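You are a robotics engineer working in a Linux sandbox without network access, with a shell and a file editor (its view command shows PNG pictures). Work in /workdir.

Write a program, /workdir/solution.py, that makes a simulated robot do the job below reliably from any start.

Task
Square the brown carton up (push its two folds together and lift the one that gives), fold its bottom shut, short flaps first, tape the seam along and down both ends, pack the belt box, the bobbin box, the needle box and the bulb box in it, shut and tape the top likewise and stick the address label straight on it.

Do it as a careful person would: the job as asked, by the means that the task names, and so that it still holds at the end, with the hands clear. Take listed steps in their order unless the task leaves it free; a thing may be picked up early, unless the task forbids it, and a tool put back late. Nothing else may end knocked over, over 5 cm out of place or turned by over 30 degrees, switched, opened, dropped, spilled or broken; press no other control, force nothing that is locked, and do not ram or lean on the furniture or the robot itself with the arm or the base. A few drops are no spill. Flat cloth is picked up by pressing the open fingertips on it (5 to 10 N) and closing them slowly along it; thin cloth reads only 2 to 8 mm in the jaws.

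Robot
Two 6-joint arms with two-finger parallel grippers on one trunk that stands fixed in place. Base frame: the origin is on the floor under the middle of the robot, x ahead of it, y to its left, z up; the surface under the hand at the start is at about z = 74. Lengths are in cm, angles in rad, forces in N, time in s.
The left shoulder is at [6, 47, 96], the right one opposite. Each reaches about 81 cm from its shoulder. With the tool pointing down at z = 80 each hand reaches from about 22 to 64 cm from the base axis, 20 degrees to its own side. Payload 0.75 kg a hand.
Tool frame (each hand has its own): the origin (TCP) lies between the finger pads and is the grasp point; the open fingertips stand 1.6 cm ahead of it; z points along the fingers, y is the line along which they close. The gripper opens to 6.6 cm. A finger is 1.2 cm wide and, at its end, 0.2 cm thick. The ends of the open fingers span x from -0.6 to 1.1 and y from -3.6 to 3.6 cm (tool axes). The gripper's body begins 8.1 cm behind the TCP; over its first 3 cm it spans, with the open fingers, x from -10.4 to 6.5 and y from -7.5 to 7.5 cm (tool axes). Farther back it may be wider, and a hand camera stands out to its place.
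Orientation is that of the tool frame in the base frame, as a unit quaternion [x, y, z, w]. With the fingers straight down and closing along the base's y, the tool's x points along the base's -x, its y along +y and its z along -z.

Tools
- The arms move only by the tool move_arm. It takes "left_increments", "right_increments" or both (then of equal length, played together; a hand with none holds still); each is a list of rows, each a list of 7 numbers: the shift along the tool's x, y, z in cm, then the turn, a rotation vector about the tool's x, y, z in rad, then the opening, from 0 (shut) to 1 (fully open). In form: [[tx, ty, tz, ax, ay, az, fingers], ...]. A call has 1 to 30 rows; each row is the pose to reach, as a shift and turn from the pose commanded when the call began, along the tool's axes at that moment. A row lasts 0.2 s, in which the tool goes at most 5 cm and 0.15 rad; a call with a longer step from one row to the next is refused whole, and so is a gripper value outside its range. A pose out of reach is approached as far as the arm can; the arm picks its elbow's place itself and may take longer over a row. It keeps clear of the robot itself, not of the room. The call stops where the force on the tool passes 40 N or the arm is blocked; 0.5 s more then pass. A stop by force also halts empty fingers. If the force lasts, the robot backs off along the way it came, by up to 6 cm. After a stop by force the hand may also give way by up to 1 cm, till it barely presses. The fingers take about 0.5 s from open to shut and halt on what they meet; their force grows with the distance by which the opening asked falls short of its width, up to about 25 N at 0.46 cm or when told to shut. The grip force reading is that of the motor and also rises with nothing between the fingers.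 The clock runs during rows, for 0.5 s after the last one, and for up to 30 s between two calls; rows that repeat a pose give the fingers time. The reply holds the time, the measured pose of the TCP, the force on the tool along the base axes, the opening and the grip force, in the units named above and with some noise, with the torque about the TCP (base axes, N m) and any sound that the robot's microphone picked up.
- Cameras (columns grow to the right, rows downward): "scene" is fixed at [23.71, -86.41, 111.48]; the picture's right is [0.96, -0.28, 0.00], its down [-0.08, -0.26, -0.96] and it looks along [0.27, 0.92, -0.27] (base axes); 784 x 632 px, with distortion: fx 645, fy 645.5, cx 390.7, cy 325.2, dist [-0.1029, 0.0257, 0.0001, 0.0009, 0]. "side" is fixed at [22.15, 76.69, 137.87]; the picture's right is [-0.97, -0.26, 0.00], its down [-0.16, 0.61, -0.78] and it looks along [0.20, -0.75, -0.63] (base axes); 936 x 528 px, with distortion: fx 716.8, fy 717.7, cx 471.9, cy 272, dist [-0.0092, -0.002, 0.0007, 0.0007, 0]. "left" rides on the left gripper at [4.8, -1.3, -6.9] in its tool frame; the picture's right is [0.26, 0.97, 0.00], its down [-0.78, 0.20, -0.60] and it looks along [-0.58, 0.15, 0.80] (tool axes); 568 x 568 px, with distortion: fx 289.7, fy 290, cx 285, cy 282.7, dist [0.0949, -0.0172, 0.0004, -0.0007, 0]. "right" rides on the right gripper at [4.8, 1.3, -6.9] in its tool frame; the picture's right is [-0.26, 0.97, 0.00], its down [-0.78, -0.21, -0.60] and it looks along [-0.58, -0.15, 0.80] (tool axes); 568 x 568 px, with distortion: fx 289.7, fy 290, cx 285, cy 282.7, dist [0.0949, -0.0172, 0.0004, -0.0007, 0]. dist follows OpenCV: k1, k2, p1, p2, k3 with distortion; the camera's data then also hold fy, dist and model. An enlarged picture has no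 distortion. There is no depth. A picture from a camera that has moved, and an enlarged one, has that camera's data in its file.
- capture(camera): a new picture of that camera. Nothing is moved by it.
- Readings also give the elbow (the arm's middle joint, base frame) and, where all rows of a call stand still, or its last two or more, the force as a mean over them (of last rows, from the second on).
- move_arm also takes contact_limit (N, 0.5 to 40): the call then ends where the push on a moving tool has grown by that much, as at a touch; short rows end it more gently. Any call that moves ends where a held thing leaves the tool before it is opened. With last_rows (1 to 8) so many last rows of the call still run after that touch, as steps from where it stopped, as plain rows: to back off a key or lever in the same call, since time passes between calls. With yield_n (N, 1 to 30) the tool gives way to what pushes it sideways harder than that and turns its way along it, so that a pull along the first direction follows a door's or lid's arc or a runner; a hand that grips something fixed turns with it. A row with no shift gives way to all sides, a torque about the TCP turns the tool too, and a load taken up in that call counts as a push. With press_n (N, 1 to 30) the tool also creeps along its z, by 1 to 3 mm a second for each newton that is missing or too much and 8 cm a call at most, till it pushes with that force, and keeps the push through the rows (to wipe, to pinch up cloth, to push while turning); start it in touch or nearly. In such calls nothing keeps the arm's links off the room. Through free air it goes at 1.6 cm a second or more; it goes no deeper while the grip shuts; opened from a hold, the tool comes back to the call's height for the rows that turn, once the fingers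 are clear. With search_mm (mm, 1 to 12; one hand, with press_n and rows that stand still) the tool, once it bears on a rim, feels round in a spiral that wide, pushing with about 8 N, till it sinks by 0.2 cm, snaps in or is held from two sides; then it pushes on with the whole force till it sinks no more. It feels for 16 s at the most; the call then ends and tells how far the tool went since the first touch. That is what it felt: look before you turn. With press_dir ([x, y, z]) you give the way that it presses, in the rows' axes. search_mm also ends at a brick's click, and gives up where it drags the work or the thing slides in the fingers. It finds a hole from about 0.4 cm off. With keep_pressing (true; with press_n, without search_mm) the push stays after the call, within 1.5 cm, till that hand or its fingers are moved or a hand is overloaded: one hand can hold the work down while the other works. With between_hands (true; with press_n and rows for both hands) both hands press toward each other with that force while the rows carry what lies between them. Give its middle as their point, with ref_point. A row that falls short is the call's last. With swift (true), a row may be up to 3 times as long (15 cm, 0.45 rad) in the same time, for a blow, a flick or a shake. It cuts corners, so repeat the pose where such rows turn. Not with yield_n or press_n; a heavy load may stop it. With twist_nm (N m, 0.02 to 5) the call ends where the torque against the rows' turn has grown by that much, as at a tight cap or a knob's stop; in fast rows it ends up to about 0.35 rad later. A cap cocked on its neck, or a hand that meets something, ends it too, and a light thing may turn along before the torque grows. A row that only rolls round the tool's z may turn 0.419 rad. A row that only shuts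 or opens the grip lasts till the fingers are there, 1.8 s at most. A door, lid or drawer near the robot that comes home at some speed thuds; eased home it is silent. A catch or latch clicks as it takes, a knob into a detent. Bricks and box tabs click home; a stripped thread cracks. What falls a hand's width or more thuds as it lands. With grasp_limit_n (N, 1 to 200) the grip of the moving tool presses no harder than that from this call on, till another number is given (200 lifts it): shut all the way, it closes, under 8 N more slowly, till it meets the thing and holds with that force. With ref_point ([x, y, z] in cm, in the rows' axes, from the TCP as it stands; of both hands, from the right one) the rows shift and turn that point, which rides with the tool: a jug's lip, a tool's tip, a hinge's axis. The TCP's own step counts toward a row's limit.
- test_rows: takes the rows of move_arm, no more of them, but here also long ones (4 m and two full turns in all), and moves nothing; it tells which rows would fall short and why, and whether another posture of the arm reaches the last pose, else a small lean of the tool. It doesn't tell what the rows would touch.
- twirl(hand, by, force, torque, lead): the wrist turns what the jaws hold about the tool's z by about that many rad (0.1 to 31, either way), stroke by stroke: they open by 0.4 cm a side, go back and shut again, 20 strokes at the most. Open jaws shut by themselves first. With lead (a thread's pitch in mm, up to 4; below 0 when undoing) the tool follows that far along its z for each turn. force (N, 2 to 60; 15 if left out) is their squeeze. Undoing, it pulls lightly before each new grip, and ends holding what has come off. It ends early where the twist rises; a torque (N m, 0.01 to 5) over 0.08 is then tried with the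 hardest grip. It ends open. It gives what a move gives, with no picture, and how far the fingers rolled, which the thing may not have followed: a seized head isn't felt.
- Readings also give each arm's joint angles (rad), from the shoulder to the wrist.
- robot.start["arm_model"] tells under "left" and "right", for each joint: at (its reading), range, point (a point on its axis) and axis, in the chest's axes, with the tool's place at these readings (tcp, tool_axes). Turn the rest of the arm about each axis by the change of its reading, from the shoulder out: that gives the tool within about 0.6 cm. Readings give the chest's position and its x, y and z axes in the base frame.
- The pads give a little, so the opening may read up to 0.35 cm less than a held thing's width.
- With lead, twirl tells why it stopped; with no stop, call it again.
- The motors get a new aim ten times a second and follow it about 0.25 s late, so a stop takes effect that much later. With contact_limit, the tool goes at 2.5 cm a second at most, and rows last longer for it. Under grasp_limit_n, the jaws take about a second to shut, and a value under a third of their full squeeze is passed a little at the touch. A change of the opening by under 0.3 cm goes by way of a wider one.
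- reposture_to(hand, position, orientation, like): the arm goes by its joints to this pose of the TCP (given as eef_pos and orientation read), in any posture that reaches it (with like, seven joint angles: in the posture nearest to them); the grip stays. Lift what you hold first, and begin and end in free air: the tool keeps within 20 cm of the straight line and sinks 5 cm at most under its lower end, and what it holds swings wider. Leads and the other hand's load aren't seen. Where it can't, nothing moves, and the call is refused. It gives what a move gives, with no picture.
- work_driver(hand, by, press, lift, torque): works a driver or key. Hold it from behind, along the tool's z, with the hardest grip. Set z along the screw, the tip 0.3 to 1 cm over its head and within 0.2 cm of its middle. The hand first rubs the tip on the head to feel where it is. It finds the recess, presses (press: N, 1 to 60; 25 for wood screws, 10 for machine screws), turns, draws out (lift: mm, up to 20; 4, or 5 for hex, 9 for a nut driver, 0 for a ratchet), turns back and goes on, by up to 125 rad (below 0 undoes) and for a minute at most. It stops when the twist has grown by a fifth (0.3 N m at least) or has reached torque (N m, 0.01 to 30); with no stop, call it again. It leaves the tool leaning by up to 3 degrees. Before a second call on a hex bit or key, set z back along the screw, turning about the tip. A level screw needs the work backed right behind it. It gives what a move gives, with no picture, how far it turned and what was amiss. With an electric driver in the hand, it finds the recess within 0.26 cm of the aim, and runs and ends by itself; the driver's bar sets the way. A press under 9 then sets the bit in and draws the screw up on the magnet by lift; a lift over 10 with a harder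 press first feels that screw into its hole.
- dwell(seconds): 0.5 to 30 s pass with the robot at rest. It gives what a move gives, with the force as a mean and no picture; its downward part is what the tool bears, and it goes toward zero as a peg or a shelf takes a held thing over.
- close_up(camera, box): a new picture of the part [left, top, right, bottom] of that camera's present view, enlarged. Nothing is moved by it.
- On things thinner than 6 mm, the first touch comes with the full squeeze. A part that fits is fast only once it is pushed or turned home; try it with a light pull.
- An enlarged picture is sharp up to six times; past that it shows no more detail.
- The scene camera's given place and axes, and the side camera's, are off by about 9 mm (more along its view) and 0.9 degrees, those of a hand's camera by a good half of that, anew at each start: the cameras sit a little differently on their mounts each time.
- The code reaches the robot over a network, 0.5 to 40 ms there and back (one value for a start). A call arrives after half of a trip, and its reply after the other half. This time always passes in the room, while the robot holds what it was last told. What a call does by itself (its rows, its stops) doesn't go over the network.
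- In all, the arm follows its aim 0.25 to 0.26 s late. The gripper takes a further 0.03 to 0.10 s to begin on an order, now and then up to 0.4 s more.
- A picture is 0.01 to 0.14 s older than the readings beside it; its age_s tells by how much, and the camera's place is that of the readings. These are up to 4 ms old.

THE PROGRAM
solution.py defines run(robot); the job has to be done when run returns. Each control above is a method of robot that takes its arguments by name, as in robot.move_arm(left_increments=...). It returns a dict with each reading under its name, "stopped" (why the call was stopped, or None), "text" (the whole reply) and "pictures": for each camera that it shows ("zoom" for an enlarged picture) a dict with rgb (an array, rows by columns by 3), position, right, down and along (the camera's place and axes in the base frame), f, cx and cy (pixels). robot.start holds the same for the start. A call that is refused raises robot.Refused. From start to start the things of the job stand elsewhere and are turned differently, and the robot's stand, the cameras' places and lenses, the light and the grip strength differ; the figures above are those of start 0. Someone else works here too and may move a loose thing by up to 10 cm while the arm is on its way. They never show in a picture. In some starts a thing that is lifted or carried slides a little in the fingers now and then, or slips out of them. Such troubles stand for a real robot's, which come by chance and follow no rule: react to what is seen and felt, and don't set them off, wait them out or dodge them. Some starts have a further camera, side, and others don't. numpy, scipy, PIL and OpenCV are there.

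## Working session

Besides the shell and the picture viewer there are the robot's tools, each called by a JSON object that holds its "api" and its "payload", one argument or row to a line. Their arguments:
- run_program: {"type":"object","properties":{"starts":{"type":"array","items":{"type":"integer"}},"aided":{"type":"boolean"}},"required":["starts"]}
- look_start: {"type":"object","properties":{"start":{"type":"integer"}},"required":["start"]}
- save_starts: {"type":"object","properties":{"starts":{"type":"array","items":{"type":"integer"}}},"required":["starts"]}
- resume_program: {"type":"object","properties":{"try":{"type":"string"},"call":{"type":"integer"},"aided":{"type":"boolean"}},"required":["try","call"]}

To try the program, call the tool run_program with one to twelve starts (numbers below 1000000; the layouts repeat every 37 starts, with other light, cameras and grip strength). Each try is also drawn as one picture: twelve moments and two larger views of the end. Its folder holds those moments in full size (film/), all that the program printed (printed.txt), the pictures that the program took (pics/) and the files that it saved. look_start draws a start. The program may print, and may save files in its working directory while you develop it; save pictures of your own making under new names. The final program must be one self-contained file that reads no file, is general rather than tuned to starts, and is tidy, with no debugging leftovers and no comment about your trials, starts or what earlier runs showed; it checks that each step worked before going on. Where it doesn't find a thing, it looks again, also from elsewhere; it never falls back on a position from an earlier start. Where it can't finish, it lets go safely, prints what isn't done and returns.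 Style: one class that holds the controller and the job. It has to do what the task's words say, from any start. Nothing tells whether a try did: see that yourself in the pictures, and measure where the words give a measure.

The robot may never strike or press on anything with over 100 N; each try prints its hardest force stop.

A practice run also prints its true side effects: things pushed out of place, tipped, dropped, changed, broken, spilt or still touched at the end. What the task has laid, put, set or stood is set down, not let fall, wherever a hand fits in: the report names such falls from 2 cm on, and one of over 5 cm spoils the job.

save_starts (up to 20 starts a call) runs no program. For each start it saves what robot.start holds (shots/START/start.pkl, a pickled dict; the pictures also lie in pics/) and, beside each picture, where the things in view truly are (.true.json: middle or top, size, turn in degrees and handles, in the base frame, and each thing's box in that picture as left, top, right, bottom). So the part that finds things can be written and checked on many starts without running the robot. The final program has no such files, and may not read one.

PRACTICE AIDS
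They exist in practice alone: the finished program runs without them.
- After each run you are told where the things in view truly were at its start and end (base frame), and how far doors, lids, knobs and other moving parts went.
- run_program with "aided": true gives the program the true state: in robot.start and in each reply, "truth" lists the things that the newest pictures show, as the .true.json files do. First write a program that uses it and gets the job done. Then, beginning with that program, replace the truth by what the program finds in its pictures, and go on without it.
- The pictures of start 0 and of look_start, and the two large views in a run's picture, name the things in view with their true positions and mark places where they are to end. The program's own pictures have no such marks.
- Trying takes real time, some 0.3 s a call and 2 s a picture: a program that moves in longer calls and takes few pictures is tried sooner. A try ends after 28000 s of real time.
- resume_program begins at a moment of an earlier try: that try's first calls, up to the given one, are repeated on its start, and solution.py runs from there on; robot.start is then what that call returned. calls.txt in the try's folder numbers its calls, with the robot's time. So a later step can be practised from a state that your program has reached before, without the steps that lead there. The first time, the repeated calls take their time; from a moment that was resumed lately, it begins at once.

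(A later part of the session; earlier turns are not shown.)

View /workdir/tmp/m.png

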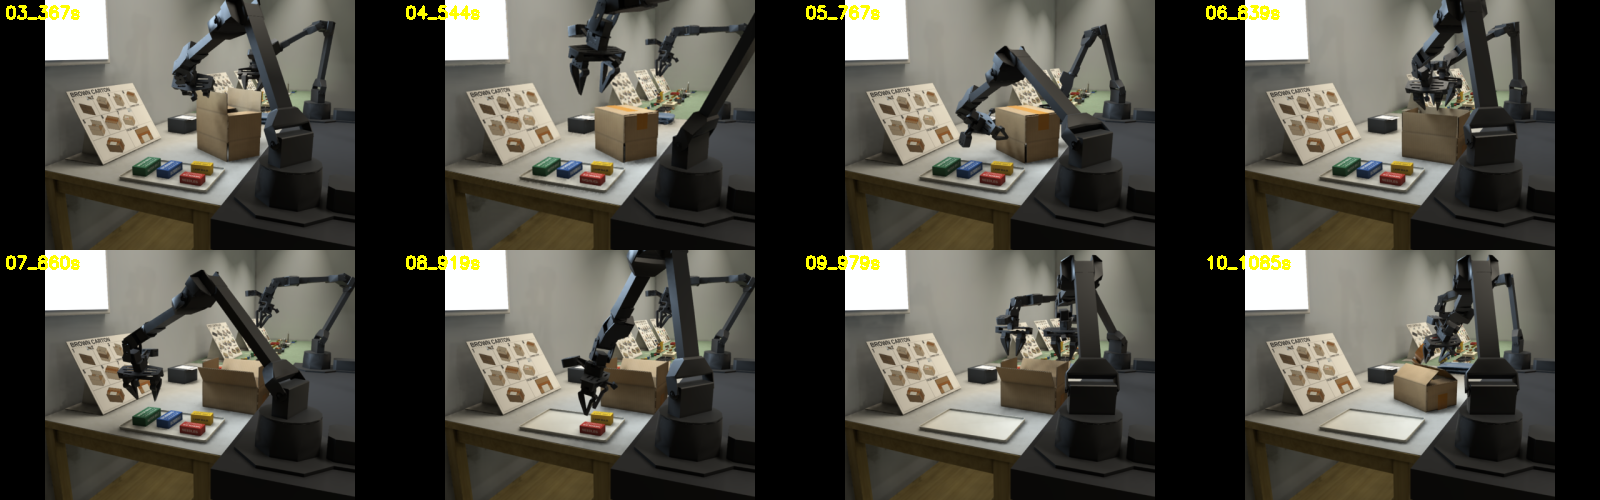

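```bash
cd /workdir; ls; wc -l lib/*.py
```

```text
an1.py
an2.py
an3.py
an4.py
an5.py
an6.py
an7.py
camerr.py
dry.py
dryall.sh
layouts.py
lib
mont.py
pics
runs
shots
solution.py
start0
summ.py
tmp
    43 lib/base.py
   423 lib/core.py
    90 lib/ctl.py
   105 lib/dev.py
   148 lib/dj.py
    18 lib/dj_v1.py
   972 lib/job.py
    30 lib/job0.py
   175 lib/job_v1.py
   266 lib/job_v2.py
   850 lib/job_v3.py
   400 lib/see.py
    26 lib/vis.py
  3546 total
```

```bash
cd /workdir; cat lib/core.py
```

```text
import re

import numpy as np
import cv2
from scipy.optimize import least_squares
from scipy.spatial.transform import Rotation

LEFT, RIGHT = HANDS = ("left", "right")
X, Y, Z = np.eye(3)
TABLE = 74.0
JOINTS = [0, 1, 3, 4, 5, 6]
UPPER_ARM, FOREARM, HAND_LENGTH, ELBOW_OFFSET = 30.594, 30.0, 19.975, 0.1974
TOOL_IN_WRIST = np.array([[0.0, 0, 1], [0, 1, 0], [-1, 0, 0]])
JOINT_FRICTION = np.array([4.0, 9.5, 8.5, 3.0, 3.0, 6.0]) / 1000
JOINT_SAG = np.array([0.0, 3.5, 2.8, 7.0, 0.7, -2.5]) / 1000
JOINT_STIFFNESS = np.array([70.0, 190, 160, 40, 55, 20])
TIP = 1.6
FULL_GAP = 6.6
FINGER_POINTS = 24
rad = np.radians


class Stuck(Exception):
    pass


def unit(v):
    v = np.asarray(v, float)
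    return v / np.linalg.norm(v)


def rot(v):
    return Rotation.from_rotvec(v).as_matrix()


def rotvec(R):
    return Rotation.from_matrix(R).as_rotvec()


def pose(p, R=None):
    T = np.eye(4)
    T[:3, 3] = p
    if R is not None:
        T[:3, :3] = R
    return T


def inv(T):
    return pose(-T[:3, :3].T @ T[:3, 3], T[:3, :3].T)


def apply(T, points):
    return np.asarray(points, float) @ T[:3, :3].T + T[:3, 3]


def shift(T, d):
    return pose(T[:3, 3] + d, T[:3, :3])


def turn_about(T, point, v):
    R = rot(v)
    return pose(point - R @ point, R) @ T


def axes(z, y):
    z = unit(z)
    y = unit(y - z * (z @ y))
    return np.c_[np.cross(y, z), y, z]


def blend(A, B, s):
    return pose(A[:3, 3] + (B[:3, 3] - A[:3, 3]) * s, A[:3, :3] @ rot(rotvec(A[:3, :3].T @ B[:3, :3]) * s))


def subdivided(way, parts):
    way, s = np.array(way), np.arange(parts)[:, None, None] / parts
    poses = np.r_[(way[:-1, None] * (1 - s) + way[1:, None] * s).reshape(-1, 4, 4), way[-1:]]
    u, _, v = np.linalg.svd(poses[:, :3, :3])
    poses[:, :3, :3] = u @ v
    return poses


def span(A, B, distance, angle):
    """How far two poses are apart, in units of a distance or an angle, whichever is more."""
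    return max(np.linalg.norm(B[:3, 3] - A[:3, 3]) / distance, np.linalg.norm(rotvec(A[:3, :3].T @ B[:3, :3])) / angle)


def camera_pose(picture):
    return pose(picture["position"], Rotation.from_matrix(np.c_[picture["right"], picture["down"], picture["along"]]).as_matrix())


def tip(p, R, side=0.0):
    """The tool pose that has the fingertips' middle, or a point `side` cm off it along y, at p."""
    return pose(np.asarray(p, float) - TIP * R[:, 2] - side * R[:, 1], R)


def spin(axis, angles):
    """Rotation matrices about a coordinate axis, one for each angle."""
    R = np.zeros(np.shape(angles) + (3, 3))
    i, j = (axis + 1) % 3, (axis + 2) % 3
    R[..., axis, axis] = 1
    R[..., i, i] = R[..., j, j] = np.cos(angles)
    R[..., j, i] = np.sin(angles)
    R[..., i, j] = -R[..., j, i]
    return R


def block(centre, size, R=None):
    return pose(centre, R), np.asarray(size, float) / 2


def grid(xs, ys, zs, radius=0.0):
    return [(x, y, z, radius) for x in xs for y in ys for z in zs]


def hand_spheres(opening):
    """Points with radii that outline the gripper, in the tool frame."""
    gap = opening * FULL_GAP / 2
    spheres = []
    for back in (0.0, 1.5, 3.0, 5.0, 6.7):
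        wide, inner, outer = 0.6 + 0.32 * back, gap + 0.1 * back, gap + 0.2 + 0.38 * back
        spheres += grid((-wide, wide), (-outer, -inner, inner, outer), (TIP - back,))
    spheres += grid((-2.5, 1.5), np.linspace(-7.5, 7.5, 7), (-7.1, -9.9))
    spheres += grid((4.0, 6.2), (-2.4, 0.0, 2.4), (-6.7, -8.9))
    spheres += grid((-11.0, -8.5, -6.0), (-2.7, 0.0, 2.7), (-9.1, -13.7))
    spheres += grid((0.0,), (0.0,), (-12.0, -15.0, -18.0, -20.0), 3.4)
    return np.array(spheres)


def block_distances(points, solids):
    """How far points are from each of some blocks, along the first axis of the result."""
    T, half = (np.array(part) for part in zip(*solids))
    d = np.abs((points.reshape(-1, 3) - T[:, None, :3, 3]) @ T[:, :3, :3]) - half[:, None]
    return (np.sqrt((np.maximum(d, 0) ** 2).sum(2)) + np.minimum(d.max(2), 0)).reshape(len(T), *points.shape[:-1])


class Arms:
    def __init__(self, robot):
        self.robot = robot
        self.last = robot.start
        chest = np.array(robot.start["chest position"])
        model = robot.start["arm_model"]
        self.shoulder = {h: chest + model[h]["point"][1] for h in HANDS}
        self.sense = {h: np.sign(model[h]["axis"][0][2]) for h in HANDS}
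        self.limits = np.array(model[LEFT]["range"])[JOINTS] + [0.02, -0.02]
        self.limits[4] = 0.2, 2.0
        self.limits[2, 0] = 0.4
        self.offset = {h: np.zeros(6) for h in HANDS}
        self.opening = {h: 1.0 for h in HANDS}
        self.load = {h: np.zeros((0, 4)) for h in HANDS}
        self.commanded, self.aim, self.drift, self.bias = {}, {}, {}, {}
        for h in HANDS:
            self.resync(h)
        self.mount = {h: inv(self.commanded[h]) @ camera_pose(robot.start["pictures"][h]) for h in HANDS}
        self.solids = {"table": block([70, 0, TABLE - 5], [94, 300, 10]),
                       "platform": block([-10, 0, 73.5], [57, 130, 20])}
        self.rng = np.random.default_rng(0)
        self.heard = []

    # ---- kinematics

    def chain(self, h, q):
        """Elbow, wrist, tool position and tool axes for joint angles q (any leading shape)."""
        q, s = np.asarray(q, float), self.sense[h]
        waist = spin(2, s * q[..., 0])
        elbow = self.shoulder[h] + UPPER_ARM * (waist @ spin(1, q[..., 1] + ELBOW_OFFSET))[..., 2]
        fore = waist @ spin(1, q[..., 1] + q[..., 2] - np.pi / 2)
        wrist = elbow + FOREARM * fore[..., 0]
        R = fore @ spin(0, s * q[..., 3]) @ spin(1, q[..., 4]) @ spin(0, s * q[..., 5]) @ TOOL_IN_WRIST
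        return elbow, wrist, wrist + HAND_LENGTH * R[..., 2], R

    def fk(self, h, q):
        return pose(*self.chain(h, q)[2:])

    def ik(self, h, T):
        """The joint angles that put the tool at the poses T, with the wrist bent forward; NaN where it is too far."""
        s, T = self.sense[h], np.asarray(T)
        x, y, z = np.moveaxis(T[..., :3, 3] - HAND_LENGTH * T[..., :3, 2] - self.shoulder[h], -1, 0)
        d = np.sqrt(x * x + y * y + z * z)
        d = np.where((d > 12) & (d < UPPER_ARM + FOREARM - 0.2), d, np.nan)
        q0 = s * np.arctan2(y, x)
        upper = np.arctan2(np.hypot(x, y), z) - np.arccos((UPPER_ARM ** 2 + d * d - FOREARM ** 2) / (2 * UPPER_ARM * d))
        bend = np.arccos((d * d - UPPER_ARM ** 2 - FOREARM ** 2) / (2 * UPPER_ARM * FOREARM))
        M = np.swapaxes(spin(2, s * q0) @ spin(1, upper + bend - np.pi / 2), -1, -2) @ T[..., :3, :3] @ TOOL_IN_WRIST.T
        Q = np.stack([q0, upper - ELBOW_OFFSET, bend + ELBOW_OFFSET, s * np.arctan2(M[..., 1, 0], -M[..., 2, 0]),
                      np.arccos(np.clip(M[..., 0, 0], -1, 1)), s * np.arctan2(M[..., 0, 1], M[..., 0, 2])], -1)
        return (Q - self.offset[h] + np.pi) % (2 * np.pi) - np.pi + self.offset[h]

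    def leeway(self, h, Q):
        """How far joint angles stay from their limits and from the stretched arm; negative if they are out of reach."""
        Q = Q - self.offset[h]
        return np.nan_to_num(np.minimum(Q - self.limits[:, 0], self.limits[:, 1] - Q).min(-1), nan=-1.0)

    def postures(self, h, T):
        q = self.ik(h, T)
        return [q] if self.leeway(h, q) > 0 else []

    def follow(self, h, poses, q=None, jump=0.7):
        """Joint angles along closely spaced poses, starting from q; None if the arm cannot follow them."""
        Q = self.ik(h, poses)
        if self.leeway(h, Q).min() > 0 and np.abs(np.diff(Q, axis=0, prepend=[Q[0] if q is None else q])).max() <= jump:
            return Q
        return None

    def loaded(self, h, T, force, point=(0, 0, TIP)):
        """The pose to aim at so that the soft arm, held at T by what it touches, pushes with this force at a tool point."""
        q = self.ik(h, T)
        if self.leeway(h, q) <= 0:
            raise Stuck(f"a pose is out of the {h} hand's reach")
        p, R = self.chain(h, q + np.r_[np.eye(6) * 1e-4, np.zeros((1, 6))])[2:]
        p = p + R @ np.array(point, float)
        return self.fk(h, q + (p[:6] - p[6]) / 1e-2 @ force / JOINT_STIFFNESS)

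    def read_pose(self, h):
        return pose(self.last[h + "_eef_pos"], Rotation.from_quat(self.last[h + "_orientation"]).as_matrix())

    def joints(self, h):
        coarse, fine = np.array(self.last[h + "_joint angles"])[JOINTS], self.ik(h, self.read_pose(h))
        return (fine if np.abs(fine - coarse).max() < 0.03 else coarse) + self.offset[h]

    def at(self, h):
        return self.fk(h, self.joints(h))

    def goal(self, h):
        return self.fk(h, self.aim[h])

    def tip_at(self, h, side=0.0):
        return apply(self.at(h), [0, side, TIP])

    def gap(self, h):
        return self.last[h + "_finger_gap"]

    def resync(self, h):
        self.commanded[h], self.aim[h] = self.read_pose(h), self.joints(h)
        self.drift[h], self.bias[h] = np.zeros(6), np.zeros(6)

    # ---- clearance

    def body(self, h, Q, opening=None, load=None):
        """Centres (poses x points x 3) and radii of the spheres that outline an arm and its load."""
        elbow, wrist, p, R = self.chain(h, np.atleast_2d(Q))
        spheres = np.r_[hand_spheres(self.opening[h] if opening is None else opening), self.load[h] if load is None else load]
        hand = p[:, None] + np.einsum("nij,kj->nki", R, spheres[:, :3])
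        along = np.linspace(0, 0.85, 6)[None, :, None]
        arm = elbow[:, None] * (1 - along) + wrist[:, None] * along
        return np.concatenate([hand, arm], 1), np.r_[spheres[:, 3], np.full(6, 3.4)]

    def gaps(self, h, Q, ignore=(), opening=None, touch=(), solids=None, load=None):
        """The least distances to the solids and to the other arm, for each row of joint angles; the fingers may `touch` some."""
        points, radii = self.body(h, Q, opening, load)
        solids = {name: solid for name, solid in (solids or self.solids).items() if not name.startswith(ignore)}
        distances = block_distances(points, solids.values()) - radii
        gaps = {name: d[:, FINGER_POINTS * name.startswith(touch):].min(1) for name, d in zip(solids, distances)}
        if "arm" not in ignore:
            there, sizes = self.body(HANDS[h == LEFT], self.aim[HANDS[h == LEFT]])
            d2 = (points ** 2).sum(2)[:, :, None] + (there ** 2).sum(2)[:, None] - 2 * points @ there.transpose(0, 2, 1)
            gaps["arm"] = (np.sqrt(np.maximum(d2, 0)) - radii[:, None] - sizes).min((1, 2)) - 1.0
        return gaps

    def clearance(self, h, Q, ignore=(), **options):
        return np.min(list(self.gaps(h, Q, ignore, **options).values()), 0)

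    def rate(self, h, way, ignore=("arm",), **options):
        """How roomy a way through some poses is, in cm; nearness to the joints' limits counts like nearness to a solid."""
        Q = self.ik(h, subdivided(way, 4))
        leeway = self.leeway(h, Q).min()
        if leeway <= 0.03 or np.abs(np.diff(Q, axis=0)).max(initial=0) > 0.5:
            return -99.0
        return min(8 * leeway, self.clearance(h, Q[::4], ignore, **options).min())

    def best(self, options, *ratings, enough=1.5):
        """The option whose worst rating is highest, and that rating; of those with enough, the first."""
        choice, highest = None, -np.inf
        for option in options:
            worst = enough
            for rating in ratings:
                if worst > highest:
                    worst = min(worst, rating(option))
            if worst > highest:
                choice, highest = option, worst
            if highest >= enough:
                break
        return choice, highest

    def plan(self, h, target, margin=2.0, ignore=()):
        """A path by the joints from the present aim to the target angles that keeps clear of everything."""
        start = self.aim[h]
        weights = np.array([55, 55, 40, 18, 22, 12.0])
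        ends = self.clearance(h, [start, target], ignore)
        if ends[1] < -1.6:
            raise Stuck(f"there is no room for the {h} hand")

        def line(a, b):
            return np.linspace(a, b, int(np.linalg.norm((b - a) * weights) / 1.5) + 2)

        def free(a, b):
            Q = line(a, b)
            need = np.full(len(Q), margin)
            for end, gap in zip((start, target), ends):
                need = np.minimum(need, gap - 0.15 + 0.15 * np.linalg.norm((Q - end) * weights, axis=1))
            return np.all(self.clearance(h, Q, ignore) >= need)

        def raised(q):
            T, options = self.fk(h, q), [[]]
            for d in (Z * 6, -T[:3, 2] * 6 + Z * 2, Z * 14, -T[:3, 2] * 8 + Z * 12, Z * 24 - X * 4):
                path = self.follow(h, [shift(T, d * s) for s in (0.25, 0.5, 0.75, 1)], q)
                if path is not None and free(q, path[-1]):
                    options.append([path[-1]])
            return options

        def length(nodes):
            return np.linalg.norm(np.diff(nodes, axis=0) * weights, axis=1).sum()

        if free(start, target):
            return [target]
        routes = [([start] + a, b + [target]) for a in raised(start) for b in raised(target)]
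        for head, tail in sorted(routes, key=lambda r: length(r[0] + r[1])):
            if free(head[-1], tail[0]):
                return head[1:] + tail
        for attempt in range(250):
            head, tail = routes[self.rng.integers(len(routes))]
            via = (head[-1] + tail[0]) / 2 + self.rng.normal(size=6) * [0.3, 0.3, 0.3, 0.5, 0.5, 0.7] * (0.5 + attempt / 300)
            via = np.clip(via - [0, 0.2, 0, 0, 0, 0], *self.limits.T)
            if self.clearance(h, via, ignore)[0] > margin and free(head[-1], via) and free(via, tail[0]):
                return head[1:] + [via] + tail
        if margin > 0.3:
            return self.plan(h, target, margin - 1, ignore)
        raise Stuck(f"no free way for the {h} hand")

    # ---- motion

    def call(self, name, **arguments):
        reply = getattr(self.robot, name)(**arguments)
        if "left_eef_pos" in reply:
            self.last = reply
            self.heard += [sound for line in re.findall(r"heard: (.*)", reply["text"]) for sound in line.split(", ")]
        return reply

    def motor_pose(self, h, q):
        """The pose to command so that the soft, rubbing joints come to the true angles q."""
        self.drift[h] = np.clip(self.drift[h] + (q - self.aim[h]) / 0.002, -1, 1)
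        self.aim[h] = q
        return self.fk(h, q - self.offset[h] + JOINT_FRICTION * self.drift[h] - JOINT_SAG + self.bias[h])

    def play(self, paths, hold=0, **options):
        """Runs rows of true joint angles, for one hand or both."""
        rows = [{h: self.commanded[h] for h in paths}]
        for i in range(max(len(Q) for Q in paths.values()) + hold):
            before, after = rows[-1], {h: self.motor_pose(h, Q[min(i, len(Q) - 1)]) for h, Q in paths.items()}
            parts = int(max(span(before[h], after[h], 4.9, 0.147) for h in paths)) + 1
            rows += [{h: blend(before[h], after[h], (k + 1) / parts) for h in paths} for k in range(parts)]
        for chunk in np.array_split(rows[1:], np.ceil((len(rows) - 1) / 30)):
            steps = {h: [inv(self.commanded[h]) @ row[h] for row in chunk] for h in paths}
            reply = self.call("move_arm", **options, **{
                h + "_increments": [[*map(float, S[:3, 3]), *map(float, rotvec(S[:3, :3])), float(self.opening[h])] for S in steps[h]]
                for h in paths})
            self.commanded.update(chunk[-1])
            if reply["stopped"]:
                for h in paths:
                    self.resync(h)
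                raise Stuck(f"a move was stopped ({reply['stopped']})")

    def settle(self, *hands, within=0.15):
        """Takes out what is left of the tracking error of hands that stand in free air."""
        for attempt in range(3):
            astray = [h for h in hands if span(self.at(h), self.goal(h), within, 0.02) > 1]
            if not astray:
                return
            for h in astray:
                error = np.clip(self.aim[h] - self.joints(h), -0.04, 0.04)
                moves = np.abs(error) > 0.0015
                self.bias[h] = self.bias[h] + error * moves * np.where(error * self.drift[h] < 0, 0.5, 1.0)
                self.drift[h] = np.where(moves, np.sign(error), self.drift[h])
            self.play({h: [self.aim[h]] for h in astray})

    def creep(self, h, *poses):
        """Goes on in short steps, each corrected by the tracking error of the one before."""
        for T in poses:
            self.bias[h] = self.bias[h] + np.clip(self.aim[h] - self.joints(h), -0.02, 0.02)
            self.move(**{h: T}, speed=3)

    def move(self, left=None, right=None, speed=8.0, turn=0.6, hold=0, grip=None, **options):
        """Moves the tools on straight lines through true poses; lists for both hands keep in step."""
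        ways = {h: list(way) if isinstance(way, list) else [way] for h, way in zip(HANDS, (left, right)) if way is not None}
        for h, opening in (grip or {}).items():
            self.opening[h] = opening
            ways.setdefault(h, [self.goal(h)])
        legs = max(len(way) for way in ways.values())
        ways = {h: [self.goal(h)] + way + way[-1:] * (legs - len(way)) for h, way in ways.items()}
        rows = np.max([[span(a, b, speed, turn) / 0.2 for a, b in zip(way, way[1:])] for way in ways.values()], 0)
        marks = np.r_[0, np.cumsum(rows + 1e-6)]
        times = np.interp(np.linspace(0, marks[-1], int(np.ceil(marks[-1])) + 1)[1:], marks, np.arange(legs + 1))
        for refinement in range(4):
            paths = {h: self.follow(h, [blend(way[i], way[i + 1], t - i) for t in times for i in [min(int(t), legs - 1)]], self.aim[h], 2.0)
                     for h, way in ways.items()}
            if any(Q is None for Q in paths.values()):
                raise Stuck("a hand cannot follow its way")
            jumps = np.max([np.abs(np.diff(np.r_[[self.aim[h]], Q], axis=0)).max(1) for h, Q in paths.items()], 0) > 0.3
            if not jumps.any():
                break
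            times = np.sort(np.r_[times, ((np.r_[0, times[:-1]] + times) / 2)[jumps]])
        else:
            raise Stuck("a hand's way twists its wrist")
        self.play(paths, hold, **options)

    def travel(self, h, target, opening=None, margin=2.0, ignore=(), pace=1.0):
        """Goes through free air to a pose or to joint angles."""
        if np.shape(target) == (4, 4):
            options = self.postures(h, target)
            if not options:
                raise Stuck(f"a pose is out of the {h} hand's reach")
            target = min(options, key=lambda q: np.abs(q - self.aim[h]).sum())
        if opening is not None:
            self.opening[h] = opening
        nodes = [self.aim[h]] + self.plan(h, target, margin, ignore)
        self.bias[h] = self.bias[h] * 0.5
        Q = np.concatenate([np.linspace(a, b, 60) for a, b in zip(nodes, nodes[1:])])
        p, R = self.chain(h, Q)[2:]
        turned = np.linalg.norm(rotvec(R[:-1].transpose(0, 2, 1) @ R[1:]), axis=1)
        cost = np.max([np.linalg.norm(np.diff(p, axis=0), axis=1) / 4.0, turned / 0.135, np.abs(np.diff(Q, axis=0)).max(1) / 0.2], 0)
        marks = np.r_[0, np.cumsum(cost / pace + 1e-9)]
        times = np.linspace(0, marks[-1], int(np.ceil(marks[-1])) + 1)[1:]
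        self.play({h: np.array([np.interp(times, marks, column) for column in Q.T]).T})
```

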